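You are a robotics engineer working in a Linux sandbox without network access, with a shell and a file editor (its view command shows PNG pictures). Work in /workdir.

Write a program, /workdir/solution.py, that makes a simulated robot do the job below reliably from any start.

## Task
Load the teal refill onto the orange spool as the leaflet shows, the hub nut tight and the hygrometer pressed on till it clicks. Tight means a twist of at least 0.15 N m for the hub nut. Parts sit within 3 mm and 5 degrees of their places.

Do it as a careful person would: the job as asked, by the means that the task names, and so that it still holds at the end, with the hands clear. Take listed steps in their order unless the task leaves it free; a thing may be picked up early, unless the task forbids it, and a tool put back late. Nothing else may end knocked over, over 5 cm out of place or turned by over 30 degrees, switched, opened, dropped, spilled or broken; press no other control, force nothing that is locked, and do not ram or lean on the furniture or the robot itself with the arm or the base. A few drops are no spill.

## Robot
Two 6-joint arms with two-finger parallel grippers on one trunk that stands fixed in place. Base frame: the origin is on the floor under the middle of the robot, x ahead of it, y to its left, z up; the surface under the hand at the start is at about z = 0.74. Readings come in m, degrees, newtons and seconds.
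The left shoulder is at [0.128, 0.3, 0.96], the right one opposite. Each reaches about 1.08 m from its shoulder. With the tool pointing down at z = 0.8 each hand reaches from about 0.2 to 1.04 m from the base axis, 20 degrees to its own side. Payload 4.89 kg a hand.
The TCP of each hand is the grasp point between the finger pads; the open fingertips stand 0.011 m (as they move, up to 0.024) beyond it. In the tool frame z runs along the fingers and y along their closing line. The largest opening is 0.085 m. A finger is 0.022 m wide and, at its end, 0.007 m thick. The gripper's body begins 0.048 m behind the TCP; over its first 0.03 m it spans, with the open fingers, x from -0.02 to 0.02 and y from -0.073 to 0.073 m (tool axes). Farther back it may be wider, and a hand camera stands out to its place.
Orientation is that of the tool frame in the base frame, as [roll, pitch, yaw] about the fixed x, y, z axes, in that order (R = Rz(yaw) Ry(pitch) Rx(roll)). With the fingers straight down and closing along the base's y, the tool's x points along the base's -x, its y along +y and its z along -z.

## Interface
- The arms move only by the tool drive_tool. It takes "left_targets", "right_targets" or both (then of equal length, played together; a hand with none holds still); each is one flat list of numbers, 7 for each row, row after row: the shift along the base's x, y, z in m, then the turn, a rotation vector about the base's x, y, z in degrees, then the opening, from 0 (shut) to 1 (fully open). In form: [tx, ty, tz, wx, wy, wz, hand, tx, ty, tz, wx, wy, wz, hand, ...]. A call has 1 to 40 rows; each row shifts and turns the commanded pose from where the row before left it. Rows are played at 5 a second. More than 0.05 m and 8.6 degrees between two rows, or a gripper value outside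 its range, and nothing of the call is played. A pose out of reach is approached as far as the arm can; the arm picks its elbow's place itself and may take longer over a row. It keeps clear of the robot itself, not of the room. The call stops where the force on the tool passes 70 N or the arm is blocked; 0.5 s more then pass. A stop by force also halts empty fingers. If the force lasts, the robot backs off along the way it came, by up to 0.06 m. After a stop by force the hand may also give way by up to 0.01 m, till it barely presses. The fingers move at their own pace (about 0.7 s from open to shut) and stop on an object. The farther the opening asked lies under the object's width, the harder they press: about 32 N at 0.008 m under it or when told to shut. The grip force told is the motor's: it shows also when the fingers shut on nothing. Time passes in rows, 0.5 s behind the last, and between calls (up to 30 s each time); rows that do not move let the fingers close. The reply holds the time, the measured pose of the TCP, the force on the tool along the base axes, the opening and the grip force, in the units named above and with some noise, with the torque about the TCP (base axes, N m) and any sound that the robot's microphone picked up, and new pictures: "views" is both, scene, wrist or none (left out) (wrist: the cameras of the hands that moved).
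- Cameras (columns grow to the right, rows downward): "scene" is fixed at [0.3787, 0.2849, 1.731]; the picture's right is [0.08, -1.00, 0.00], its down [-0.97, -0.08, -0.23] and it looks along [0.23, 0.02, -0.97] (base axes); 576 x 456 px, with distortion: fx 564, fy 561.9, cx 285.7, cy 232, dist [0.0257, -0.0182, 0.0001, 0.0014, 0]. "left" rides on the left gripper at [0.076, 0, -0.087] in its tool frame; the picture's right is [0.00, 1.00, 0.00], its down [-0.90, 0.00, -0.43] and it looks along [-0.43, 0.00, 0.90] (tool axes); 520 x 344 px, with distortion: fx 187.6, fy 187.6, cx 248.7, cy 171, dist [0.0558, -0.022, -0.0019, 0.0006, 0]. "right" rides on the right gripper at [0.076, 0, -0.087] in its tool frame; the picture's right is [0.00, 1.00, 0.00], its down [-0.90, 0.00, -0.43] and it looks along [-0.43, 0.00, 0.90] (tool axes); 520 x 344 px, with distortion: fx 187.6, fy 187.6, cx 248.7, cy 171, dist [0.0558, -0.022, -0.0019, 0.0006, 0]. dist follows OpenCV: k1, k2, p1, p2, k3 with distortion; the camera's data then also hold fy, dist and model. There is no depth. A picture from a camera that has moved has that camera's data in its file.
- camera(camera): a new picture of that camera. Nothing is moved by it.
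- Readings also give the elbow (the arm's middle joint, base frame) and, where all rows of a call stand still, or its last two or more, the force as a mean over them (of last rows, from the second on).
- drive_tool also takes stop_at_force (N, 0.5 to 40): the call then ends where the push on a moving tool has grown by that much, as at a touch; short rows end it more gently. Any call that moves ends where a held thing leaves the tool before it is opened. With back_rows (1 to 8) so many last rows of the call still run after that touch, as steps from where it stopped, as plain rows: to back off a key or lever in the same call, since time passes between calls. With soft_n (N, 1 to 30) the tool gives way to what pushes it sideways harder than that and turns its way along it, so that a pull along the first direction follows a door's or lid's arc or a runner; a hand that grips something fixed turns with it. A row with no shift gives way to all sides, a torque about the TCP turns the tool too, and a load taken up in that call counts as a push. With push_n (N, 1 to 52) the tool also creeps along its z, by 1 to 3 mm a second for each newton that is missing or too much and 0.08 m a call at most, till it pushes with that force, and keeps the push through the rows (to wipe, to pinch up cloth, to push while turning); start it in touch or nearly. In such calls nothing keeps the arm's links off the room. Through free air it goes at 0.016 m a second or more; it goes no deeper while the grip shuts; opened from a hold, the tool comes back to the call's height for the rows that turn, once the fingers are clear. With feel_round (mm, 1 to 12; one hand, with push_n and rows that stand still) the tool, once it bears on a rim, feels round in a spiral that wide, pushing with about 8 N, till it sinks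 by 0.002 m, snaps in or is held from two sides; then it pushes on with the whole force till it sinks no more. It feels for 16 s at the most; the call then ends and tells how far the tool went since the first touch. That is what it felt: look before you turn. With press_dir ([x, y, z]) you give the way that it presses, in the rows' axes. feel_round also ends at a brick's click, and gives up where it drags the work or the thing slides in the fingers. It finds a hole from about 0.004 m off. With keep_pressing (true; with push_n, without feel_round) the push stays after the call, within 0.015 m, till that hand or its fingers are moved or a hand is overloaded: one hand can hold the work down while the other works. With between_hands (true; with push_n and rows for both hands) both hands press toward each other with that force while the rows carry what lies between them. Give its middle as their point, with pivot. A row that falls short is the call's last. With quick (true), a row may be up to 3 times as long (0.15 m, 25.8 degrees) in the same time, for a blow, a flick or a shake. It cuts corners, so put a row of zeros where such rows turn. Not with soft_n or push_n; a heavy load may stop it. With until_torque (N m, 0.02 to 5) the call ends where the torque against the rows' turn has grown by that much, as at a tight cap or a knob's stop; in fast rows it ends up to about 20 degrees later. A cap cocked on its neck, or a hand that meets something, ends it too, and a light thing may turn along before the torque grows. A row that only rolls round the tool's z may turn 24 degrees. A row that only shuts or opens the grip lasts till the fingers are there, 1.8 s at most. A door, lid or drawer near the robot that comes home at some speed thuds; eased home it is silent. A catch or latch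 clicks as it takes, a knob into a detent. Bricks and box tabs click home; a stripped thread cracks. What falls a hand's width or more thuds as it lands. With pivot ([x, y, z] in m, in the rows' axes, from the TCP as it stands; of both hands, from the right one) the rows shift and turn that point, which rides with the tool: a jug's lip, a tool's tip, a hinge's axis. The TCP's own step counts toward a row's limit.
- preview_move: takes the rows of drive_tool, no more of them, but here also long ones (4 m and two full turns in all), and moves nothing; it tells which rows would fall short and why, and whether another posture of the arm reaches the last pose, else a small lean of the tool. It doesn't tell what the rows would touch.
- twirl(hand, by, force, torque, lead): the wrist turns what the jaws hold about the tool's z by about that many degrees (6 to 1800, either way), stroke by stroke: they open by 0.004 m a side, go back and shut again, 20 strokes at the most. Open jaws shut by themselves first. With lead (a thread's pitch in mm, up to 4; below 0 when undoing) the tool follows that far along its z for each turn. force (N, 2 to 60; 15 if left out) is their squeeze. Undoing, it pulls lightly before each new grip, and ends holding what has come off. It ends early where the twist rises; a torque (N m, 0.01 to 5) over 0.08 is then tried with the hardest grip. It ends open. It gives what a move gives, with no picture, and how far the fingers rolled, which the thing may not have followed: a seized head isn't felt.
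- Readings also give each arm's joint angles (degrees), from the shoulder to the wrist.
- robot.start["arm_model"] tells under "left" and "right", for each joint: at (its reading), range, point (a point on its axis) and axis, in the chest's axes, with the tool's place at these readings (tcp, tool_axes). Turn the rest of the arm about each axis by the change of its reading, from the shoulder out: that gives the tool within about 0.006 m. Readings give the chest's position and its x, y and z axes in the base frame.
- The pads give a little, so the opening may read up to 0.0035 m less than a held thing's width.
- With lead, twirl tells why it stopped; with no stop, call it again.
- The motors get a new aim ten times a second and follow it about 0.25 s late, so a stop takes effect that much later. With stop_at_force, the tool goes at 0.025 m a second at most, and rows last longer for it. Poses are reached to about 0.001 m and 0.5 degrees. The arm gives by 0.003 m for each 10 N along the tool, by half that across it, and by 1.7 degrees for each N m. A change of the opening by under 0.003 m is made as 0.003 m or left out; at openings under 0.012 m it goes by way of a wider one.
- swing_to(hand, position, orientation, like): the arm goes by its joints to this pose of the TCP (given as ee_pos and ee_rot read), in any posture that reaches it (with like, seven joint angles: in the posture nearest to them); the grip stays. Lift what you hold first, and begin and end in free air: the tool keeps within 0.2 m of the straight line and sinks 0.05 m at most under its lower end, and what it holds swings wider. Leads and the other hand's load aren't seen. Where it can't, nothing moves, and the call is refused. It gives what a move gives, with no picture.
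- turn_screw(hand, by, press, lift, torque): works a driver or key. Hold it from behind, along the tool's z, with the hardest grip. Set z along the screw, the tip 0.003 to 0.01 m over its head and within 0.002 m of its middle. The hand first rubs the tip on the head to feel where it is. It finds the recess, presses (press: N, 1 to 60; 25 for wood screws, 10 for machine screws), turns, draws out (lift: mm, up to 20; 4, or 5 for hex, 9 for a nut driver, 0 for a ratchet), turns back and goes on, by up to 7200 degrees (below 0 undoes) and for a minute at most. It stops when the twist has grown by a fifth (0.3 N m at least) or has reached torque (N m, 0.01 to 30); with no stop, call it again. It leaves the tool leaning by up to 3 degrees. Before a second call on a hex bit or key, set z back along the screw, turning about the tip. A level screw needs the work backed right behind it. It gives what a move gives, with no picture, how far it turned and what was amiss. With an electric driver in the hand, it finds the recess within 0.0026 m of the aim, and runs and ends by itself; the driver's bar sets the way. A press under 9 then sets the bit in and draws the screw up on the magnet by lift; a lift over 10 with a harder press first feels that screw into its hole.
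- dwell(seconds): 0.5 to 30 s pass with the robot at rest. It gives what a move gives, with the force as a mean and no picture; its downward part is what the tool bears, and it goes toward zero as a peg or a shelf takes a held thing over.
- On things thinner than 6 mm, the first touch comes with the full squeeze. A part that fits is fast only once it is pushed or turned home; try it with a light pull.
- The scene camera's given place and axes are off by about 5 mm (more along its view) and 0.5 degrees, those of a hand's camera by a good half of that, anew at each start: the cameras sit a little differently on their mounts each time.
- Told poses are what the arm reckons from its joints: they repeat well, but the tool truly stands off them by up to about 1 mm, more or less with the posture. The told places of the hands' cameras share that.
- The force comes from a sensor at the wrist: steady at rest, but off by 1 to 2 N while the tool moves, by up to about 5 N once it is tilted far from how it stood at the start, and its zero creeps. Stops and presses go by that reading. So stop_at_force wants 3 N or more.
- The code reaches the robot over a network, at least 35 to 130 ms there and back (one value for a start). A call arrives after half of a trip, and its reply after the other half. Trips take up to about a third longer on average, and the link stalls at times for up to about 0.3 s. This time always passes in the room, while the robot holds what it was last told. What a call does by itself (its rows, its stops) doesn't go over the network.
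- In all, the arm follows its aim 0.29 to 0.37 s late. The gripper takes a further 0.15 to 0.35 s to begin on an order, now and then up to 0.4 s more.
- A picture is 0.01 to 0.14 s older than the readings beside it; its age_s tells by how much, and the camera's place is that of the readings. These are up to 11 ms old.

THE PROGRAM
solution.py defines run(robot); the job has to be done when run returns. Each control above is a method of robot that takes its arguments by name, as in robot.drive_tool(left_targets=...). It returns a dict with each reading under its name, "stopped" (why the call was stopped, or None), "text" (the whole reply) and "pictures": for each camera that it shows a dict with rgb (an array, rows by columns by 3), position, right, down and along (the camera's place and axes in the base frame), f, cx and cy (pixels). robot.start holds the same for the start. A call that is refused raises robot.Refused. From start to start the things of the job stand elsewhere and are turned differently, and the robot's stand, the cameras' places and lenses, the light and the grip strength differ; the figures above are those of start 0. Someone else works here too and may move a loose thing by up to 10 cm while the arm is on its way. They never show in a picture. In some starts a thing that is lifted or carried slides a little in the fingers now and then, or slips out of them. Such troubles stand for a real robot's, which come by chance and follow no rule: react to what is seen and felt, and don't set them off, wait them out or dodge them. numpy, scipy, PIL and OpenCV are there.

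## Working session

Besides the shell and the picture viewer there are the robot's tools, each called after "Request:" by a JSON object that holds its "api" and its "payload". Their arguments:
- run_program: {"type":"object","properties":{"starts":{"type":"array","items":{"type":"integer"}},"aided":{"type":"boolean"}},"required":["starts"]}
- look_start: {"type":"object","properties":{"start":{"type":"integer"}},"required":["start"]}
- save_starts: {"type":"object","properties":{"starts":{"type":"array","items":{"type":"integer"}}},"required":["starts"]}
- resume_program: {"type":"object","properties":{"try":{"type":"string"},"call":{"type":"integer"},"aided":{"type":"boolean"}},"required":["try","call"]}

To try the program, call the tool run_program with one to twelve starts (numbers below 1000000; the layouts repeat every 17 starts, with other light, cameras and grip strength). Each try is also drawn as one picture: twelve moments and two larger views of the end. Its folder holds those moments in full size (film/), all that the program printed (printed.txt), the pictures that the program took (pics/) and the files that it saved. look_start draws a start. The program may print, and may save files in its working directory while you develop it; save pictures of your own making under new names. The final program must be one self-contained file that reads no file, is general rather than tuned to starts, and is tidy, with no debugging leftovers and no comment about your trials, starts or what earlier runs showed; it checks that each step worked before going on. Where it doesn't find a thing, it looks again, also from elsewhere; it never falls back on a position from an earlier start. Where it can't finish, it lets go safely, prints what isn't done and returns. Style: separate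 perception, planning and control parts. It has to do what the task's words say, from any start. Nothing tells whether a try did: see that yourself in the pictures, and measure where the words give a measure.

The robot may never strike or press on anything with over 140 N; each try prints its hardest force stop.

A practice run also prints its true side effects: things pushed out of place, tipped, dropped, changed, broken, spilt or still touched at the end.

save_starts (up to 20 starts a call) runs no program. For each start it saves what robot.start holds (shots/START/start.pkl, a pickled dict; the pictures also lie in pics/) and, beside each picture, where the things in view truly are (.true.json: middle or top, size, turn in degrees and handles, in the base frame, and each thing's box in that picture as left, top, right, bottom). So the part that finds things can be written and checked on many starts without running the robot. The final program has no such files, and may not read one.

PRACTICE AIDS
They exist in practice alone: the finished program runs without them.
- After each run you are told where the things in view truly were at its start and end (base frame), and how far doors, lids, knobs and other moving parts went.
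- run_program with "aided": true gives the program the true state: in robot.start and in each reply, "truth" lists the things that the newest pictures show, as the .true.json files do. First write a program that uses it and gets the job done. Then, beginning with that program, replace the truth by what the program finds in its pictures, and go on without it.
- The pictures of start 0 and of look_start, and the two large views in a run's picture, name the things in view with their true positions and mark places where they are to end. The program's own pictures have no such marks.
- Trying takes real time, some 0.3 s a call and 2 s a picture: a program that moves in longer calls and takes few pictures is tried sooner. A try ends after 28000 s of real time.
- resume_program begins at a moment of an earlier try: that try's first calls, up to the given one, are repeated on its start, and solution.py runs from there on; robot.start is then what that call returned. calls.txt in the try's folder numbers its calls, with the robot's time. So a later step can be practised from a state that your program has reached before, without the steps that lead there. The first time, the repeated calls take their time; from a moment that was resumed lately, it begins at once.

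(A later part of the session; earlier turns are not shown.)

```bash
cd /workdir && cat src/e_plan.py src/f_control.py
```

```text
# =============================================================================
# Planning
# =============================================================================

CARRY_HEIGHT = 0.852
LEAFLET_SLOPE = 0.46
LEAFLET_TOP = 1.02
MAX_YAW = 142.0
MAX_LEAN = 47.0
CAMERA_BULK = 0.028
APPROACH = 0.045
NEAR_SEAT = 0.012
SNUG_DEPTH = {REFILL: 0.013, POD: 0.014}  # the last stretch to the seat, where the fingers may brush the hub


class Scene:
    """What is known of the work place: the board, the last seen pose of each part, and what is mounted."""

    def __init__(self, board):
        self.board = board
        self.poses = {}
        self.mounted = []

    def bodies(self, without=None):
        left_out = () if without is None else (without, *without.members)
        return [(part, pose) for part, pose in self.poses.items() if part not in left_out]

    def beyond_board(self, points):
        """How far points lie outside the board's outline; negative over the board."""
        local = (np.asarray(points) - self.board.p) @ self.board.R
        return (np.abs(local[..., :2]) - BOARD_SIZE / 2).max(-1)

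    def behind_board(self, points):
        return (points - self.board.p) @ self.board.R[:, 0] - BOARD_SIZE[0] / 2

    def ground(self, points, margin=0.0):
        return np.where(self.beyond_board(points) < margin, self.board.p[2], TABLE_Z)

    def is_next(self, part):
        return bool(self.mounted) and part in PARTS[len(self.mounted):][:1]

    def off_axis(self, point):
        return np.linalg.norm((point - self.poses[LOWER].p)[:2])

    def levels(self, part, centre):
        """Heights at which a part may rest with its middle over a point, the likeliest first."""
        if self.is_next(part) and self.off_axis(centre) < NEAR_SEAT:
            return [self.seat(part).p[2]]
        levels = [float(self.ground(centre, margin)) for margin in (0.005, 0.0, 0.02)]
        if self.is_next(part) and UPPER in self.mounted and self.off_axis(centre) < UPPER.radius:
            levels = [self.seat(UPPER).p[2] + UPPER.tubes[1].high]
        return list(dict.fromkeys(levels))

    def credibility(self, point):
        """Lower behind and well right of the board, where leaflets and other things may pass for a part."""
        beside = (self.board.p - point) @ self.board.R[:, 1] - BOARD_SIZE[1] / 2
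        return 1 - 0.6 * max(ramp(self.behind_board(point), 0.02, 0.05), ramp(beside, 0.075, 0.115))

    @property
    def wall(self):
        """The wall stands just left of the board's leftmost corner."""
        return self.board.p[1] + np.abs(self.board.R[1, :2]) @ BOARD_SIZE / 2

    def intrusion(self, points, radius):
        """How far balls reach out of the free room: leaflets lean behind and right of the board."""
        local = (points - self.board.p) @ self.board.R
        lean = LEAFLET_SLOPE * local[:, 2]
        behind = self.behind_board(points) + radius - 0.015 - lean
        beside = np.minimum(radius - local[:, 1] - BOARD_SIZE[1] / 2 - 0.085, local[:, 0] + radius - lean - 0.06)
        return np.maximum(np.minimum(np.maximum(behind, beside), LEAFLET_TOP + radius - points[:, 2]), 0.0)

    @property
    def spool(self):
        """All mounted parts as one, and its pose."""
        lead = UPPER if UPPER in self.mounted else LOWER
        return assembly(tuple(self.mounted)), upright(self.poses[LOWER].p, self.poses[lead].yaw)

    def move_spool(self, pose):
        change = pose @ self.spool[1].inverse()
        self.poses.update({part: change @ self.poses[part] for part in self.mounted})

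    def seat(self, part, yaw=0.0):
        """Where a part belongs on the spool."""
        x, y, _ = self.poses[POD if part is HYGROMETER else LOWER].p
        return upright([x, y, self.poses[LOWER].p[2] + part.seat], yaw)

    def seats(self, part):
        """The seat in all turns that match the leaflet: straps and holes in line with the lower half's holes."""
        step = {REFILL: 180 / HOLE_COUNT, UPPER: 360 / HOLE_COUNT}.get(part, 15.0)
        return [self.seat(part, self.poses[LOWER].yaw + angle) for angle in np.arange(0, 360, step)]

    def is_seated(self, part, pose, fastened=False):
        """Whether a pose is on the part's seat; a nut that is not fastened may be anywhere on its thread."""
        error = part.centre(pose) - part.centre(self.poses[LOWER].shifted(Z * part.seat))
        highest = NUT.slack if part is NUT and not fastened else 0.0025
        return (np.hypot(error[0], error[1]) < 0.003 and -0.003 < error[2] < highest
                and np.radians(pose.tilt) * part.radius < 0.0024)

    def free_place(self, part, near, reach):
        """The place on the board within reach of near that leaves the most room around a part."""
        span = np.arange(-reach, reach, 0.005)
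        points = np.array([[near[0] + x, near[1] + y, self.board.p[2]] for x in span for y in span])
        away = np.linalg.norm((points - near)[:, :2], axis=1)
        size = max(part.radius, part.height / 2)
        rooms = [np.linalg.norm((points - other.centre(pose))[:, :2], axis=1) - other.radius - size
                 for other, pose in self.bodies(part)]
        rooms += [-self.beyond_board(points) - 0.02, self.wall - points[:, 1] - 0.15, -self.behind_board(points) - 0.08]
        score = np.minimum(rooms, 0.06)
        return points[np.argmax(np.where(away < reach, score.min(0) + 0.2 * score.sum(0) - 0.05 * away, -np.inf))]


class ArmShape:
    """Where the wrist of the left arm stands for a tool pose."""

    def __init__(self, start):
        model = start["arm_model"]["left"]
        points = np.array(model["point"]) + start["chest position"]
        tcp, across = np.array(model["tcp"]) + start["chest position"], np.array(model["axis"][1])
        tool_axis = np.array(model["tool_axes"])[:, 2]
        self.shoulder = points[0]
        self.tool_length = (tcp - points[5]) @ tool_axis
        self.tool_offset = (points[0] - points[5]) @ across
        self.elbow_offset = (points[4] - points[5]) @ across
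        self.wrist_length = np.linalg.norm(tcp - self.tool_length * tool_axis - points[5])
        self.reach = sum(np.linalg.norm(np.cross(points[b] - points[a], across)) for a, b in ((1, 3), (3, 4)))

    def balls(self, tool):
        """Centres and radii of balls around the wrist, or None where the arm cannot take the pose."""
        wrist = tool.p - self.tool_length * tool.axis
        away = wrist - self.shoulder
        span = np.hypot(away[0], away[1])
        if span < self.tool_offset + 0.08:
            return None
        bearing = np.degrees(np.arctan2(away[1], away[0]) + np.arcsin(self.tool_offset / span))
        across = heading(bearing + 90)
        link = unit(np.cross(tool.axis, across))
        joint = wrist - self.wrist_length * link
        forearm_end = joint + self.elbow_offset * across
        roll = np.degrees(np.arctan2(tool.R[:, 1] @ link, -tool.R[:, 0] @ link))
        if abs(roll) > 166 or np.linalg.norm(forearm_end - self.shoulder) > self.reach - 0.01:
            return None
        centres = [tool.apply(-0.18 * Z), wrist, wrist - 0.025 * tool.axis, joint, forearm_end + 0.03 * across]
        return np.array(centres), np.array([0.045, 0.05, 0.05, 0.055, 0.04])


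@dataclass
class Stance:
    """A planned tool pose and opening, with its cost."""
    tool: Pose
    opening: float
    cost: float


@dataclass
class Load:
    """A held part, its pose in the tool frame, and how often its mounting was tried in this grip."""
    part: Part
    grip: Pose
    tries: int = 0


def lowest_point(tool, width, load):
    """Height of the lowest point of hand, camera and load."""
    hand = tool.apply(np.concatenate(gripper_blocks(width)))[:, 2].min()
    camera = tool.apply(CAMERA_MOUNT.p)[2] - CAMERA_BULK
    return min(hand, camera, load.part.lowest(tool @ load.grip) if load else np.inf)


def grips(part, leans):
    """Ways to hold a part, as stances in the part's frame. The tool leans about its closing line."""
    reach = fingertip_reach(part.grip_width)
    sides = (1, -1) if part.grip_radius else (0,)
    for (rank, lowest), lean, yaw, side in itertools.product(enumerate(part.grip_heights), leans, range(0, 360, 10), sides):
        R = turn(Z * yaw) @ turn(Y * lean) @ TOOL_DOWN
        cos, sin, _ = heading(abs(lean))
        overlap = 0.004 if abs(lean) < 60 else 0.009
        height = lowest + overlap * cos + FINGER_WIDTH / 2 * sin if abs(lean) < 60 else part.height / 3
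        touch = side * part.grip_radius * R[:, 1] + Z * height
        on_strap = part is REFILL and abs(wrap(yaw, 90)) < 20
        cost = 0.5 * rank + 0.008 * abs(wrap(lean, 90)) + 0.05 * on_strap
        yield Stance(Pose(touch - (reach - overlap) * R[:, 2], R), part.grip_width, cost)


def cheapest(stances, complete):
    """The best of stances whose cost can only grow by being completed; None if all are barred."""
    best = None
    for stance in sorted(stances, key=lambda stance: stance.cost):
        if stance.cost >= (best.cost if best else np.inf):
            break
        stance = complete(stance)
        if stance.cost < (best.cost if best else np.inf):
            best = stance
    return best


def gap_cost(gap):
    return np.inf if gap < 0.0012 else 30 * max(0.0, 0.008 - gap)


class Planner:
    def __init__(self, scene, arm):
        self.scene, self.arm = scene, arm
        self.failed = []  # tool poses in which a grasp did not work

    def room_cost(self, tool, width):
        """Cost of a tool pose for nearing the wall, the leaflets and the table; inf where it is barred."""
        balls = self.arm.balls(tool)
        if balls is None or abs(tool_angles(tool)[0]) > MAX_YAW:
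            return np.inf
        hand = tool.apply(np.concatenate(gripper_blocks(width)))
        points = np.concatenate([hand, [tool.apply(CAMERA_MOUNT.p)], balls[0]])
        radii = np.concatenate([np.zeros(len(hand)), [CAMERA_BULK], balls[1]])
        to_wall = self.scene.wall - (points[:, 1] + radii).max()
        to_ground = (points[:, 2] - radii - self.scene.ground(points, 0.003)).min()
        if to_wall < 0 or to_ground < 0.001:
            return np.inf
        intrusion = self.scene.intrusion(points, radii)
        dips = self.scene.board.p[2] + 0.002 - points[self.scene.beyond_board(points) > 0.02, 2]  # other boards
        return 20 * max(0.0, 0.012 - to_wall) + 30 * (intrusion.max() + intrusion.mean()) + 40 * dips.max(initial=0.0)

    def part_gap(self, tool, width, without):
        """Smallest distance from the hand to any part but one."""
        hand, camera = tool.apply(np.concatenate(gripper_blocks(width))), tool.apply([CAMERA_MOUNT.p])
        return min((min(part.distance(pose, hand), part.distance(pose, camera) - CAMERA_BULK)
                    for part, pose in self.scene.bodies(without)
                    if np.linalg.norm(pose.p - tool.p) < part.radius + 0.2), default=1.0)

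    def grasp(self, part, pose, leans):
        """The best stance from which to close on a part, or None."""
        def complete(stance):
            path = [stance.tool.shifted(-back * stance.tool.axis) for back in (0.0, 0.02, APPROACH)]
            cost = stance.cost + self.room_cost(stance.tool, part.grip_width)
            if cost == np.inf:
                return replace(stance, cost=cost)
            options = []
            for margin, penalty in ((0.024, 0.0), (0.014, 0.1), (0.007, 0.3)):
                opening = min(part.grip_width + margin, MAX_OPENING)
                gap = min(self.part_gap(tool, opening, part) for tool in path)
                room = max(self.room_cost(tool, opening) for tool in path[::2])
                options.append(Stance(stance.tool, opening, cost + penalty + room + gap_cost(gap)))
                if gap > 0.008 and room < 0.05:
                    break
            return min(options, key=lambda option: option.cost)

        stances = []
        for grip in grips(part, leans):
            tool = pose @ grip.tool
            yaw, lean = tool_angles(tool)
            if np.linalg.norm(lean) < MAX_LEAN:
                repeats = sum(np.linalg.norm(old.p - tool.p) < 0.02 and abs(old.R[:, 1] @ tool.R[:, 1]) > 0.9
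                              for old in self.failed)
                cost = grip.cost + 0.004 * np.linalg.norm(lean) + 0.001 * abs(yaw) + 0.3 * repeats
                stances.append(replace(grip, tool=tool, cost=cost))
        return cheapest(stances, complete)

    def release(self, load, places, yaw):
        """The best stance in which to let go of a held part at one of these poses, the tool's yaw near yaw."""
        def complete(stance):
            tool = stance.tool.shifted(Z * SNUG_DEPTH.get(part, 0.003))
            for margin in (0.004,) if part.grip_radius else (0.020, 0.012, 0.004):
                opening = min(part.grip_width + margin, MAX_OPENING)
                if min(self.part_gap(tool, width, part) for width in (opening, part.grip_width)) > 0.001:
                    room = max(self.room_cost(tool.shifted(Z * up), opening) for up in (0.0, 0.08))
                    return Stance(stance.tool, opening, stance.cost + room + 2 * (0.02 - margin))
            return replace(stance, cost=np.inf)

        part = load.part
        tools = [place @ load.grip.inverse() for place in places]
        return cheapest([Stance(tool, 0.0, 0.002 * abs(tool_angles(tool)[0] - yaw)) for tool in tools
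                         if angle_between(tool.axis, -Z) < MAX_LEAN + 10], complete)

    def plain_release(self, load, place):
        """The upright tool, with the held part just touching the board where that pose would have it."""
        part, tool = load.part, tool_pose(place.p)
        shift = part.centre(place) - part.centre(tool @ load.grip)
        shift[2] = self.scene.board.p[2] - lowest_point(tool, part.grip_width, load)
        return Stance(tool.shifted(shift), min(part.grip_width + 0.012, MAX_OPENING), 0.0)

    def pod_rest(self, place, grip):
        """How to lay the held pod at a place so that it can then be taken from its cap's side."""
        def cost(pose):
            stance = self.grasp(POD, pose, (-45, 45))
            laying = self.room_cost(pose @ grip.inverse(), POD.grip_width + 0.02)
            return stance.cost + laying if stance else np.inf

        centre = place + Z * POD.radius
        rolled = Pose(np.zeros(3), turn(Z * np.degrees(np.arctan2(grip.R[2, 1], grip.R[2, 0]))).T)
        return min((lying_pod(centre, bearing) @ rolled for bearing in range(-180, 180, 30)), key=cost)

    def stand_off(self, hover, part):
        """A pose beside hover from which the camera sees the spool past the held part."""
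        aside = part.radius + 0.045 if part.radius > 0.04 else 0.05
        across = unit(hover.R[:, 1] * [1, 1, 0])
        tools = [hover.shifted(side * aside * across + Z * 0.03) for side in (1, -1)]
        return min(tools, key=lambda tool: self.room_cost(tool, part.grip_width))

    def turning_range(self, centre, width):
        """The widest range of yaws through which the upright tool can turn freely at a place."""
        yaws = np.arange(-135.0, 135.1, 15.0)
        free = [self.room_cost(tool_pose(centre, yaw), width) < 0.3
                and self.part_gap(tool_pose(centre, yaw), width, NUT) > 0.0012 for yaw in yaws]
        runs = [[yaw for yaw, _ in run] for ok, run in itertools.groupby(zip(yaws, free), lambda pair: pair[1]) if ok]
        widest = max(runs, key=len, default=[0.0])
        return widest[0], widest[-1]

    def viewpoint(self, target, yaw=0.0, distance=0.12):
        """A tool pose that shows target clear of the fingers, drawn back from wall and leaflets."""
        tool = tool_pose(target + Z * distance + 0.03 * heading(yaw), yaw)
        tool.p[2] = max(tool.p[2], CARRY_HEIGHT + fingertip_reach(0.0))
        home = self.home(tool)
        return next((t for t in [tool, *tool_path(tool, home, 0.01)] if self.room_cost(t, MAX_OPENING) < 0.01), home)

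    def home(self, tool):
        """The same orientation at a place where the hand can turn freely."""
        place = self.scene.board.apply([-0.10, -0.09, 0.0])
        return Pose(np.array([place[0], place[1], tool.p[2]]), tool.R)

    def route(self, start, goal, width, load=None):
        """Corners of a way that rises, crosses above all parts and ends over goal."""
        level = max(CARRY_HEIGHT + t.p[2] - lowest_point(t, width, load)
                    for t in [start, *tool_path(start, goal, 1.0, 15.0)])
        ends = [t.shifted(Z * max(0.0, level - t.p[2])) for t in (start, goal)]
        allowed = max(self.room_cost(t, width) for t in ends) + 0.1
        if all(self.room_cost(t, width) <= allowed for t in tool_path(*ends, 0.04, 20.0)):
            return ends
        return [ends[0], self.home(ends[0]), self.home(ends[1]), ends[1]]


# =============================================================================
# Control
# =============================================================================

ARM_GIVE = 0.00038  # metres for each newton along the tool
STILL = np.zeros(6)


class Setback(Exception):
    """A step did not go as planned; it may be tried again."""


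class Hand:
    """One arm with its gripper, driven by absolute tool poses."""

    def __init__(self, robot, side):
        self.robot, self.side = robot, side
        self.reply = robot.start
        self.opening = min(self.width, MAX_OPENING)
        self.clicks = 0

    def reading(self, name):
        return np.array(self.reply[f"{self.side}_{name}"], float)

    @property
    def pose(self):
        return Pose(self.reading("ee_pos"), Rotation.from_euler("xyz", self.reading("ee_rot"), degrees=True).as_matrix())

    @property
    def width(self):
        return float(self.reading("width"))

    def holds(self, part):
        return self.opening == 0.0 and abs(self.width - part.grip_width) < 0.0045

    def drive(self, rows, **options):
        """Play rows of shift and turn. Returns whether a stop that the options ask for ended them."""
        rows = [[*map(float, row), self.opening / MAX_OPENING] for row in rows]
        for first in range(0, len(rows), 40):
            targets = [value for row in rows[first:first + 40] for value in row]
            try:
                self.reply = self.robot.drive_tool(**{f"{self.side}_targets": targets}, **options)
            except self.robot.Refused as refusal:
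                raise Setback(f"a move was refused: {refusal}") from refusal
            trace(self, options)  #DEV
            self.clicks += bool(re.search(r"heard:.*(snap|click)", self.reply["text"]))
            stop = self.reply["stopped"]
            if stop and (not options or "left the tool" in stop):
                raise Setback(stop)
            if stop:
                return True
        return False

    def _rows(self, goals, step):
        poses = [self.pose]
        for goal in goals:
            poses += tool_path(poses[-1], goal, step)
        return [[*(b.p - a.p), *turn_vector(b.R @ a.R.T)] for a, b in zip(poses, poses[1:])]

    def move(self, *goals, step=0.04):
        """Go through free air and come to rest."""
        self.drive(self._rows(goals, step) + [STILL] * 2)
        if np.linalg.norm(self.pose.p - goals[-1].p) > 0.01:
            raise Setback("the arm fell short of a pose")

    def feel(self, goal, force, step=0.004):
        """Go slowly toward goal. Returns whether a touch ended the move."""
        return self.drive(self._rows([goal], step), stop_at_force=force)

    def press(self, force):
        """Push straight down with up to this force. Returns whether a click was heard."""
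        clicks = self.clicks
        self.feel(self.pose.shifted(-Z * (force * ARM_GIVE + 0.004)), force, step=0.001)
        return self.clicks > clicks

    def feel_round(self, force):
        """Circle with a light push down until the held part sinks into its place. Returns how far it sank."""
        height = self.pose.p[2]
        self.drive([STILL] * 4, push_n=force, feel_round=4, press_dir=[0.0, 0.0, -1.0])
        return height - self.pose.p[2]

    def screw(self, angle, about, push, torque):
        """Turn about the vertical through a point while pushing down. Returns whether the torque ended it."""
        count = max(8, int(np.ceil(abs(angle) / 7.5)))
        rows = [STILL] * 4 + [[0.0, 0.0, 0.0, 0.0, 0.0, angle / count]] * count
        stopped = self.drive(rows, push_n=push, until_torque=torque, press_dir=[0.0, 0.0, -1.0],
                             pivot=[float(value) for value in about - self.pose.p])
        if stopped and "torque" not in self.reply["stopped"]:
            raise Setback(self.reply["stopped"])
        return stopped

    def ease_off(self, free_force):
        """Take back the push that the arm's give still holds; free_force is the upward force out of touch."""
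        push = self.reading("force")[2] - free_force
        if push > 2.0:
            self.drive([[0.0, 0.0, (push - 1.0) * ARM_GIVE, 0.0, 0.0, 0.0]])

    def set_opening(self, opening):
        self.opening = float(np.clip(opening, 0.0, MAX_OPENING))
        self.drive([STILL] * 2)

    def picture(self):
        return self.robot.camera(camera=self.side)["pictures"][self.side]
```

```bash
cd /workdir && cat src/g_job.py src/z_dev.py inject.py
```

```text
# =============================================================================
# The job
# =============================================================================

PARKED = (0.42, -0.25, 1.10)
CLEAR_HEIGHT = 0.90
REST_HEIGHT = 1.05
SURVEY_PLACES = ((-0.08, 0.08), (0.08, 0.04), (0.10, -0.16), (-0.10, -0.12))
UPRIGHT_LEANS = range(-45, 46, 5)
LYING_LEANS = (-90, -80, -70, 70, 80, 90)
AFFORDABLE = 1.5
ATTEMPTS = 14
TOUCH = 4.0
SEATING_FORCE = 8.0
RUNNING_PUSH = 8.0
SEAT_TORQUE = 0.12
PROOF_PUSH = 14.0
PROOF_TURN = 9.0
PROOF_TORQUE = 0.4
AMPLY_TIGHT = 0.26
TIGHT = 0.18
THREAD_PITCH = 0.0035
COCKED_HEIGHT = 0.0045
NUT_CLEAR = NUT.grip_width + 0.016
CLICK_FORCE = 24.0


class Job:
    def __init__(self, robot):
        self.robot = robot
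        self.hand = Hand(robot, "left")
        self.scene = self.planner = self.mount_error = self.load = None
        self.overview = []
        self.fastened = set()
        self.interrupted = False

    # ----- the order of work -----

    def work(self):
        self.persist("find the board", self.find_work_place)
        self.persist("set up the lower spool half", self.set_up)
        for part in PARTS[1:]:
            self.persist(f"mount the {part.name}", functools.partial(self.mount, part))

    def persist(self, name, step):
        """Repeat a step until it has seen that its result holds."""
        for _ in range(ATTEMPTS):
            try:
                if self.interrupted:
                    self.recover()
                if step():
                    return
            except (Setback, ValueError) as setback:
                print(f"{name}: {setback}")
                self.interrupted = True
        raise Setback(f"could not {name}")

    def recover(self):
        """Rise clear of the work, with the part if it is still held."""
        if self.load and not self.hand.holds(self.load.part):
            self.scene.poses[self.load.part] = settled(self.scene, self.load.part, self.hand.pose @ self.load.grip)
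            self.load = None
        if not self.load and self.hand.opening == 0.0:
            self.hand.set_opening(self.hand.width + 0.006)
        self.hand.feel(self.hand.pose.shifted(Z * max(0.002, CLEAR_HEIGHT - self.hand.pose.p[2])), 15.0)
        self.interrupted = False

    def withdraw(self):
        """Put down what is still held and take the hand away."""
        if self.load:
            self.set_aside()
        if self.planner:
            self.travel(self.planner.home(tool_pose(Z * REST_HEIGHT)))
        return True

    def report(self):
        mounted = self.scene.mounted if self.scene else []
        undone = [part.name for part in PARTS
                  if part not in mounted or (part in (NUT, HYGROMETER) and part not in self.fastened)]
        print("Not done: " + ", ".join(undone) if undone else "The spool is loaded.")

    # ----- moving and looking -----

    def travel(self, goal):
        corners = self.planner.route(self.hand.pose, goal, max(self.hand.width, self.hand.opening), self.load)
        self.hand.move(*corners, goal, step=0.025 if self.load else 0.04)

    def view(self):
        view = View(self.hand.picture(), self.mount_error, self.hand.width)
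        trace_view(view)  #DEV
        return view

    def past_load(self, view):
        return view.behind(self.load.part, view.tool @ self.load.grip) if self.load else view

    def look_at(self, target, yaws=(-25.0, 25.0), distance=0.12):
        if not self.load:
            self.hand.opening = MAX_OPENING
        views = []
        for yaw in sorted(yaws, reverse=tool_angles(self.hand.pose)[0] > 0):
            self.travel(self.planner.viewpoint(target, yaw, distance))
            views.append(self.past_load(self.view()))
        return views

    def survey(self, yaw=0.0):
        return [view for x, y in SURVEY_PLACES for view in self.look_at(self.scene.board.apply([x, y, 0]), [yaw], 0.18)]

    def find_work_place(self):
        Hand(self.robot, "right").move(tool_pose(PARKED))
        board, clearness = find_board([View(self.robot.camera(camera="scene")["pictures"]["scene"]), self.view()])
        if clearness < 0.15:
            self.hand.move(self.hand.pose.shifted([0.03, -0.04, 0.0]))
            raise Setback("the board is not in sight")
        self.scene = Scene(board)
        self.planner = Planner(self.scene, ArmShape(self.robot.start))
        self.overview = self.survey()
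        board, clearness = find_board(self.overview)
        if clearness < 0.3:
            raise Setback("the board is not where it seemed to be")
        self.scene.board = board
        return True

    def note_parts(self, views, parts):
        for part in parts:
            fit = find_part(views, part, self.scene)
            trace_note('note', part, fit)  #DEV
            if recognised(fit, GLIMPSED):
                self.scene.poses[part] = fit.pose

    def locate(self, part):
        """Find a loose part anew: where it was last seen, then near there, then anywhere."""
        for yaw in (0.0, 0.0, 50.0, -50.0):
            if part not in self.scene.poses:
                self.note_parts(self.survey(yaw), [part])
            if part not in self.scene.poses:
                continue
            guess = self.scene.poses.pop(part)
            views = self.look_at(part.centre(guess), (yaw - 25, yaw + 25))
            fit = examine(views, part, guess, self.scene)
            trace_note('locate', part, fit)  #DEV
            if recognised(fit) and fit.pose.tilt > 2.0:  # a slant is only told well by views from all around
                views += self.look_at(part.centre(fit.pose), (-85.0, 85.0))
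                fit = examine(views, part, fit.pose, self.scene)
                trace_note('locate', part, fit)  #DEV
            if recognised(fit) and still_there(views[-1], part, fit.pose, self.scene.bodies()):
                self.scene.poses[part] = fit.pose
                return
            fit = find_part(views[-1:], part, self.scene, near=guess.p)
            trace_note('near', part, fit)  #DEV
            if recognised(fit, GLIMPSED):
                self.scene.poses[part] = fit.pose
        raise Setback(f"the {part.name} is not in sight")

    def sight_spool(self, views):
        """Check where the spool stands, if need be from elsewhere. Returns the views that show it."""
        elsewhere = itertools.product((0.0, 60.0, -60.0), (0.12, -0.12))
        while not follow_spool(views, self.scene):
            yaw, side = next(elsewhere, (None, None))
            if yaw is None:
                raise Setback("the spool is not in sight")
            views = self.look_at(self.scene.poses[LOWER].p + side * heading(yaw + 90), [yaw], 0.24)
        trace_note('spool', LOWER, Fit(self.scene.poses[LOWER], LAST[0].quality, LAST[0].count))  #DEV
        return views

    def check_grip(self):
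        """See how the load sits in the fingers. Returns the view of what lies beyond it."""
        part, grip, view = self.load.part, self.load.grip, self.view()
        fit = fit_held(view, part, grip, self.scene.bodies())
        trace_note('held', part, fit, view.tool @ grip)  #DEV
        if recognised(fit, GLIMPSED):
            self.load.grip = view.tool.inverse() @ fit.pose
        return self.past_load(view)

    # ----- handling -----

    def pick(self, part, stance):
        pose = self.scene.poses[part]
        self.hand.opening = stance.opening
        self.travel(stance.tool.shifted(-APPROACH * stance.tool.axis))
        if not still_there(self.view(), part, pose, self.scene.bodies(part)):
            raise Setback(f"the {part.name} has moved")
        self.hand.feel(stance.tool, TOUCH)
        if np.linalg.norm(self.hand.pose.p - stance.tool.p) < 0.004:
            self.hand.set_opening(0.0)
        if not self.hand.holds(part):
            self.planner.failed.append(stance.tool)
            raise Setback(f"the fingers did not get round the {part.name}")
        grip = self.hand.pose.inverse() @ self.scene.poses.pop(part)
        grip.p[1] = (stance.tool.inverse() @ pose).p[1]  # closing fingers centre the part
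        self.load = Load(part, grip)
        off_board = self.scene.beyond_board(part.centre(pose)) > 0.03
        drift = 0.008 * off_board * unit((self.scene.board.p - pose.p) * [1, 1, 0])
        self.hand.move(self.hand.pose.shifted(Z * 0.02 + drift), step=0.005)
        if not self.hand.holds(part):
            raise Setback(f"the {part.name} slipped out")

    def plan_grasp(self, part, leans=UPRIGHT_LEANS):
        stance = self.planner.grasp(part, self.scene.poses[part], leans)
        trace_plan('grasp', stance)  #DEV
        return stance if stance and stance.cost < AFFORDABLE else None

    def plan_release(self, places):
        stance = self.planner.release(self.load, places, tool_angles(self.hand.pose)[0])
        trace_plan('release', stance)  #DEV
        return stance

    def plan_seating(self):
        stance = self.plan_release(self.scene.seats(self.load.part))
        if stance is None:
            raise Setback(f"the {self.load.part.name} cannot be mounted as it is held")
        return stance

    def let_go(self, opening, pose):
        part, self.load = self.load.part, None
        self.scene.poses[part] = pose
        self.hand.set_opening(opening)
        self.hand.feel(self.hand.pose.shifted(Z * 0.03), 10.0)

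    def set_down(self, places):
        """Put the held part down on the board at one of these poses or, failing that, as it is held."""
        def plan():
            return self.plan_release(places) or self.planner.plain_release(self.load, places[0])

        self.travel(plan().tool.shifted(Z * 0.025))
        self.check_grip()
        stance = plan()
        self.hand.move(stance.tool.shifted(Z * 0.015))
        free_force = self.hand.reading("force")[2]
        self.hand.feel(stance.tool.shifted(-Z * 0.012), TOUCH, step=0.002)
        self.hand.ease_off(free_force)
        self.let_go(stance.opening, settled(self.scene, self.load.part, self.hand.pose @ self.load.grip))

    def set_aside(self):
        """Put the held part where there is room around it; a lying pod so that its cap is within reach."""
        part, pose = self.load.part, self.hand.pose @ self.load.grip
        place = self.scene.free_place(part, self.scene.board.p, 0.2)
        if part is POD and angle_between(self.load.grip.axis, -Z) > MAX_LEAN + 10:
            self.set_down([self.planner.pod_rest(place, self.load.grip)])
        else:
            self.set_down([upright(place, pose.yaw + angle) for angle in range(0, 360, 20)])

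    # ----- the steps -----

    def set_up(self):
        """Calibrate the camera on the lower half, and see that this stands level and well on the board."""
        if self.load:
            self.set_aside()
        if LOWER not in self.scene.poses:
            self.note_parts(self.overview, (UPPER, LOWER))
        if LOWER not in self.scene.poses:
            self.overview = self.survey(40.0)
            raise Setback("the lower spool half is not in sight")
        guess = self.scene.poses.pop(LOWER)
        views = self.look_at(LOWER.centre(guess), (-100.0, 0.0, 100.0))
        error, fit = calibrate(views, guess, self.scene)
        trace_note(f'calibrate {np.round(error*[1e3,1e3,1e3,1,1,1],2)}', LOWER, fit)  #DEV
        if fit.quality < 0.45 or not all(still_there(view, LOWER, fit.pose, self.scene.bodies()) for view in views):
            self.overview = self.survey()
            raise Setback("the lower spool half has moved")
        self.mount_error, self.scene.poses[LOWER] = error, fit.pose
        for view in self.overview:
            view.correct(error)
        self.scene.board = find_board(self.overview)[0] or self.scene.board
        self.note_parts(self.overview, [part for part in (UPPER, REFILL, NUT, HYGROMETER, POD) if part not in self.scene.poses])
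        if fit.pose.tilt < 2.0 and self.scene.beyond_board(fit.pose.p) < -0.015:
            self.scene.mounted = [LOWER]
            return True
        stance = self.plan_grasp(LOWER)
        if stance is None:
            raise Setback("the lower spool half is out of reach")
        self.pick(LOWER, stance)
        self.set_down([upright(self.scene.free_place(LOWER, fit.pose.p, 0.046), fit.pose.yaw)])
        return False

    def mount(self, part):
        """One round of work on a part. Returns whether it was seen to be in place and fastened."""
        if not self.load and self.is_mounted(part):
            if part in self.fastened or part not in (NUT, HYGROMETER):
                return True
            self.scene.mounted.remove(part)
            self.tighten_nut() if part is NUT else self.press_hygrometer()
            return False
        self.fastened.discard(part)
        if not self.load:
            self.locate(part)
            if self.scene.is_seated(part, self.scene.poses[part]):
                return False
            stance = self.plan_grasp(part)
            if stance is None:
                return self.bring_within_reach(part)
            self.pick(part, stance)
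        self.insert(part)
        return False

    def bring_within_reach(self, part):
        """Move a part that cannot be taken as its mounting needs to a free place."""
        stance = self.plan_grasp(part, (*UPRIGHT_LEANS, *LYING_LEANS))
        if stance is None:
            raise Setback(f"the {part.name} is out of reach")
        self.pick(part, stance)
        self.set_aside()
        return False

    def is_mounted(self, part):
        """If a part was last seen at its seat, look whether it sits there."""
        pose = self.scene.poses.get(part)
        if pose is None or self.scene.off_axis(pose.p) > NEAR_SEAT:
            return False
        views = self.look_at(self.scene.seat(part).p + Z * part.height, distance=0.08)
        self.scene.mounted.append(part)
        if follow_spool(views, self.scene):
            fit = fit_seated(views, part, self.scene)
            trace_note('seated', part, fit, self.scene.seat(part))  #DEV
            if recognised(fit):
                self.scene.poses[part] = fit.pose
                if self.scene.is_seated(part, fit.pose, part in self.fastened):
                    return True
        self.scene.mounted.remove(part)
        return False

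    def insert(self, part):
        """Bring the held part over the spool, line it up by sight and lower it onto its seat."""
        clearance = Z * (self.scene.spool[0].height + 0.008 - part.seat)
        yaw = 135.0 if part is NUT else 0.0
        stance = self.planner.release(self.load, self.scene.seats(part), yaw)
        self.load.tries += 1
        if stance is None or self.load.tries > 2:
            self.set_aside()
            return
        self.travel(self.planner.stand_off(stance.tool.shifted(clearance), part))
        views = self.sight_spool([self.check_grip()])
        self.travel(self.plan_seating().tool.shifted(clearance))
        seen = follow_spool([*views, self.check_grip()], self.scene)
        seen and trace_note('spool', LOWER, Fit(self.scene.poses[LOWER], LAST[0].quality, LAST[0].count))  #DEV
        stance = self.plan_seating()
        if not seen or np.linalg.norm(stance.tool.p + clearance - self.hand.pose.p) > 0.02:
            raise Setback(f"the spool or the {part.name} has shifted")
        self.hand.move(stance.tool.shifted(clearance), step=0.01)
        free_force = self.hand.reading("force")[2]
        self.lower(part, stance.tool)
        self.hand.ease_off(free_force)
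        if part is NUT:
            self.tighten_nut()
        else:
            self.let_go(stance.opening, self.scene.seat(part, (self.hand.pose @ self.load.grip).yaw))

    def lower(self, part, seated_tool):
        """Go down until the held part bears on its seat; if it catches on a rim, feel round for the way in."""
        def clicked():
            return part is HYGROMETER and self.hand.clicks > clicks

        def shortfall():
            trace_plan(f'lower {1000*(self.hand.pose.p[2]-seated_tool.p[2]):.1f}', None)  #DEV
            return self.hand.pose.p[2] - seated_tool.p[2] - part.slack

        clicks, force = self.hand.clicks, TOUCH if part is REFILL else SEATING_FORCE
        step = 0.002 if part in (NUT, HYGROMETER) else 0.004
        seated = self.hand.feel(seated_tool.shifted(-Z * 0.007), force, step)
        if seated and not clicked() and shortfall() > 0:
            sank = self.hand.feel_round(force) > 0.0025
            seated = shortfall() < 0.002 * sank
        if not (seated or clicked()):
            raise Setback(f"the {part.name} did not find its seat")
        if part is HYGROMETER and (clicked() or self.hand.press(CLICK_FORCE)):
            self.fastened.add(HYGROMETER)

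    def tighten_nut(self):
        """Screw the nut down in strokes. Once it resists, short firm turns with a fresh grip prove it tight."""
        resisted, proofs = False, []
        for _ in range(14):
            if resisted:
                proofs.append(self.turn_nut(-PROOF_TURN, PROOF_PUSH, PROOF_TORQUE))
                if max(proofs) > (AMPLY_TIGHT if len(proofs) < 3 else TIGHT):
                    self.fastened.add(NUT)
                    break
                resisted = proofs[-1] > SEAT_TORQUE
            elif self.turn_nut(-360.0, RUNNING_PUSH, SEAT_TORQUE) >= SEAT_TORQUE:
                resisted = self.scene.poses[NUT].p[2] - self.scene.seat(NUT).p[2] < COCKED_HEIGHT
                if not resisted:
                    self.turn_nut(360.0, RUNNING_PUSH, PROOF_TORQUE)
        self.hand.feel(self.hand.pose.shifted(Z * 0.03), 10.0)

    def take_nut(self, angle):
        """Close the upright hand on the nut where it sits on the hub, with the most room for a turn by angle."""
        place = self.scene.poses[NUT].p + Z * (0.0025 + fingertip_reach(NUT.grip_width))
        self.hand.opening = NUT_CLEAR
        tool = tool_pose(place, self.planner.turning_range(place, NUT_CLEAR)[int(angle < 0)])
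        if np.linalg.norm(self.hand.pose.p - place) < 0.015:
            self.hand.move(tool)
        else:
            self.travel(tool.shifted(Z * 0.025))
            self.hand.feel(tool, TOUCH)
        self.hand.set_opening(0.0)
        if not self.hand.holds(NUT):
            raise Setback("the fingers did not close on the hub nut")
        self.load = Load(NUT, self.hand.pose.inverse() @ self.scene.poses.pop(NUT))

    def turn_nut(self, angle, push, torque):
        """One stroke, as far as there is room, ending with open fingers. Returns the twist, torque at the most."""
        if not self.load:
            self.take_nut(angle)
        start, free_force, free_torque = self.hand.pose, self.hand.reading("force")[2], self.hand.reading("ft_torque")[2]
        nut, (yaw, lean) = start @ self.load.grip, tool_angles(start)
        low, high = self.planner.turning_range(start.p, NUT.grip_width)
        if np.linalg.norm(lean) > 4:
            low = max(low, yaw - 60.0)
        try:
            stopped = self.hand.screw(np.clip(yaw + angle, min(low, yaw), max(high, yaw)) - yaw, nut.p, push, torque)
            twist = torque if stopped else self.hand.reading("ft_torque")[2] - free_torque
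            self.hand.ease_off(free_force)
        finally:
            x, y, by_hand = (self.hand.pose @ self.load.grip).p
            by_thread = nut.p[2] + THREAD_PITCH * (tool_angles(self.hand.pose)[0] - yaw) / 360
            height = self.scene.seat(NUT).p[2]
            height += np.clip(max(by_hand, by_thread) - height, 0.0, NUT.slack)
            self.load, self.scene.poses[NUT] = None, upright([x, y, height])
        trace_plan(f'stroke {tool_angles(self.hand.pose)[0] - yaw:.0f} {stopped} T{twist:.2f} z {1000*(by_hand-self.scene.seat(NUT).p[2]):.1f} {1000*(height-self.scene.seat(NUT).p[2]):.1f}', None)  #DEV
        self.hand.set_opening(NUT_CLEAR)
        return twist

    def press_hygrometer(self):
        """Press the hygrometer home with the shut fingertips."""
        top = self.scene.poses[HYGROMETER].p + Z * (HYGROMETER.height + fingertip_reach(0.0))
        self.hand.set_opening(0.0)
        self.travel(tool_pose(top + Z * 0.012))
        clicks = self.hand.clicks
        if not self.hand.feel(tool_pose(top - Z * 0.005), TOUCH, step=0.002):
            raise Setback("the fingertips missed the hygrometer")
        if self.hand.clicks > clicks or self.hand.press(1.4 * CLICK_FORCE):
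            self.fastened.add(HYGROMETER)
        self.hand.move(tool_pose(top + Z * 0.03), step=0.01)


def run(robot):
    job = Job(robot)
    trace_job(job)  #DEV
    for phase in (job.work, functools.partial(job.persist, "withdraw", job.withdraw)):
        try:
            phase()
        except Setback as setback:
            print(setback)
    job.report()
import pickle, time  #DEV
STATE = dict(n=0, truth={})  #DEV
def tlog(*a):  #DEV
    with open('trace.txt', 'a') as f: print(*a, file=f)  #DEV
def trace(hand, options):  #DEV
    r = hand.reply; s = hand.side  #DEV
    extra = [l[:220] for l in r['text'].split('\n') if not l.startswith(('clock', 'left_', 'right_', 'chest', 'left joints', 'right joints', 'stops so', 'hardest'))]  #DEV
    extra = ['TOUCH' if 'force on the tool changed by as much' in l else l for l in extra]  #DEV
    yaw, lean = tool_angles(hand.pose)  #DEV
    tlog('   ', r['clock'], s[0], r[s + '_ee_pos'], f'y{yaw:.0f} l{np.linalg.norm(lean):.1f}', 'F', r[s + '_force'], 'T', r[s + '_ft_torque'][2], 'w', r[s + '_width'], r[s + '_grip_force'], {k: v for k, v in options.items() if k not in ('pivot', 'press_dir')} or '', *extra)  #DEV
LAST=[]  #DEV
def trace_fits(part, fits): LAST[:] = fits  #DEV
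def trace_job(job):  #DEV
    STATE['job'] = job; camera = job.robot.camera  #DEV
    def wrapped(**k):  #DEV
        r = camera(**k); STATE['last'] = r  #DEV
        STATE['truth'].update({t['name']: t for t in r.get('truth') or []})  #DEV
        return r  #DEV
    job.hand.picture = lambda: wrapped(camera='left')['pictures']['left']  #DEV
def trace_view(view):  #DEV
    job = STATE['job']; STATE['n'] += 1; sc = job.scene  #DEV
    raw = lambda p: (p.p, p.R)  #DEV
    pickle.dump(dict(picture=STATE['last']['pictures']['left'], truth=STATE['last'].get('truth'), error=job.mount_error, width=job.hand.width, load=job.load and (job.load.part.name, raw(job.load.grip)), board=sc and raw(sc.board), poses=sc and {p.name: raw(q) for p, q in sc.poses.items()}, mounted=sc and [p.name for p in sc.mounted]), open(f"view{STATE['n']:03d}.pkl", 'wb'))  #DEV
def trace_note(tag, part, fit, expected=None):  #DEV
    if fit is None: return tlog(f"[{STATE['n']}]", tag, part.name, 'NONE')  #DEV
    out = f"[{STATE['n']}] {tag} {part.name} q{fit.quality:.2f} n{fit.count} c{np.round(part.centre(fit.pose), 4)} tilt {fit.pose.tilt:.1f} yaw {fit.pose.yaw:.0f}"  #DEV
    if expected is not None: out += f" vs exp {np.round(1000 * (part.centre(fit.pose) - part.centre(expected)), 1)} {angle_between(fit.pose.axis, expected.axis):.1f}"  #DEV
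    if tag == 'held': out += f" firm/slid {LAST[0].quality:.2f}/{LAST[1].quality:.2f}"  #DEV
    t = STATE['truth'].get(part.name)  #DEV
    if t: out += f" | ERR {np.round(1000 * (part.centre(fit.pose) - t['centre']), 1)} true tilt {t['tilt']} yaw {t['yaw']}"  #DEV
    tlog(out)  #DEV
def trace_plan(tag, stance):  #DEV
    tlog(tag, '' if stance is None else f'{np.round(stance.tool.p, 4)} y{tool_angles(stance.tool)[0]:.0f} l{np.linalg.norm(tool_angles(stance.tool)[1]):.0f} o{stance.opening:.3f} c{stance.cost:.2f}')  #DEV


def run(robot, _run=run):
    rng = np.random.default_rng(int(abs(robot.start["pictures"]["scene"]["position"][0]) * 1e6) + SEED)
    left = {part: int(rng.integers(6, SPAN[part.name])) for part in PARTS[1:] if part.name in SPAN}
    drive = Hand.drive

    def dropping(self, rows, **options):
        job = STATE['job']; rows = list(rows)
        part = job.load.part if job.load else None
        if part not in left or 'push_n' in options or self.opening != 0.0:
            return drive(self, rows, **options)
        moving = [i for i, r in enumerate(rows) if np.any(r)]
        if left[part] >= len(moving):
            left[part] -= len(moving)
            return drive(self, rows, **options)
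        k = moving[left.pop(part)]
        flat = [v for i, r in enumerate(rows[:k + 4] + [STILL] * 2) for v in (*map(float, r), 0.0 if i < k else (part.grip_width + 0.008) / MAX_OPENING)]
        self.reply = robot.drive_tool(left_targets=flat[:280], **options)
        self.opening = part.grip_width + 0.008; drive(self, [STILL] * 3)
        self.opening = 0.0; drive(self, [STILL] * 2)
        r = robot.camera(camera='scene'); r2 = robot.camera(camera='left')
        t = [t for t in (r.get('truth') or []) + (r2.get('truth') or []) if t['name'] == part.name]
        print('DROP', part.name, np.round(self.pose.p, 3), t and (t[0]['centre'], t[0]['tilt']))
        tlog('DROP', part.name)
        raise Setback('injected')
    Hand.drive = dropping
    _run(robot)


SEED = 1
SPAN = {"filament refill": 30, "upper spool half": 28, "hub nut": 30, "desiccant pod": 22, "hygrometer": 22}
```

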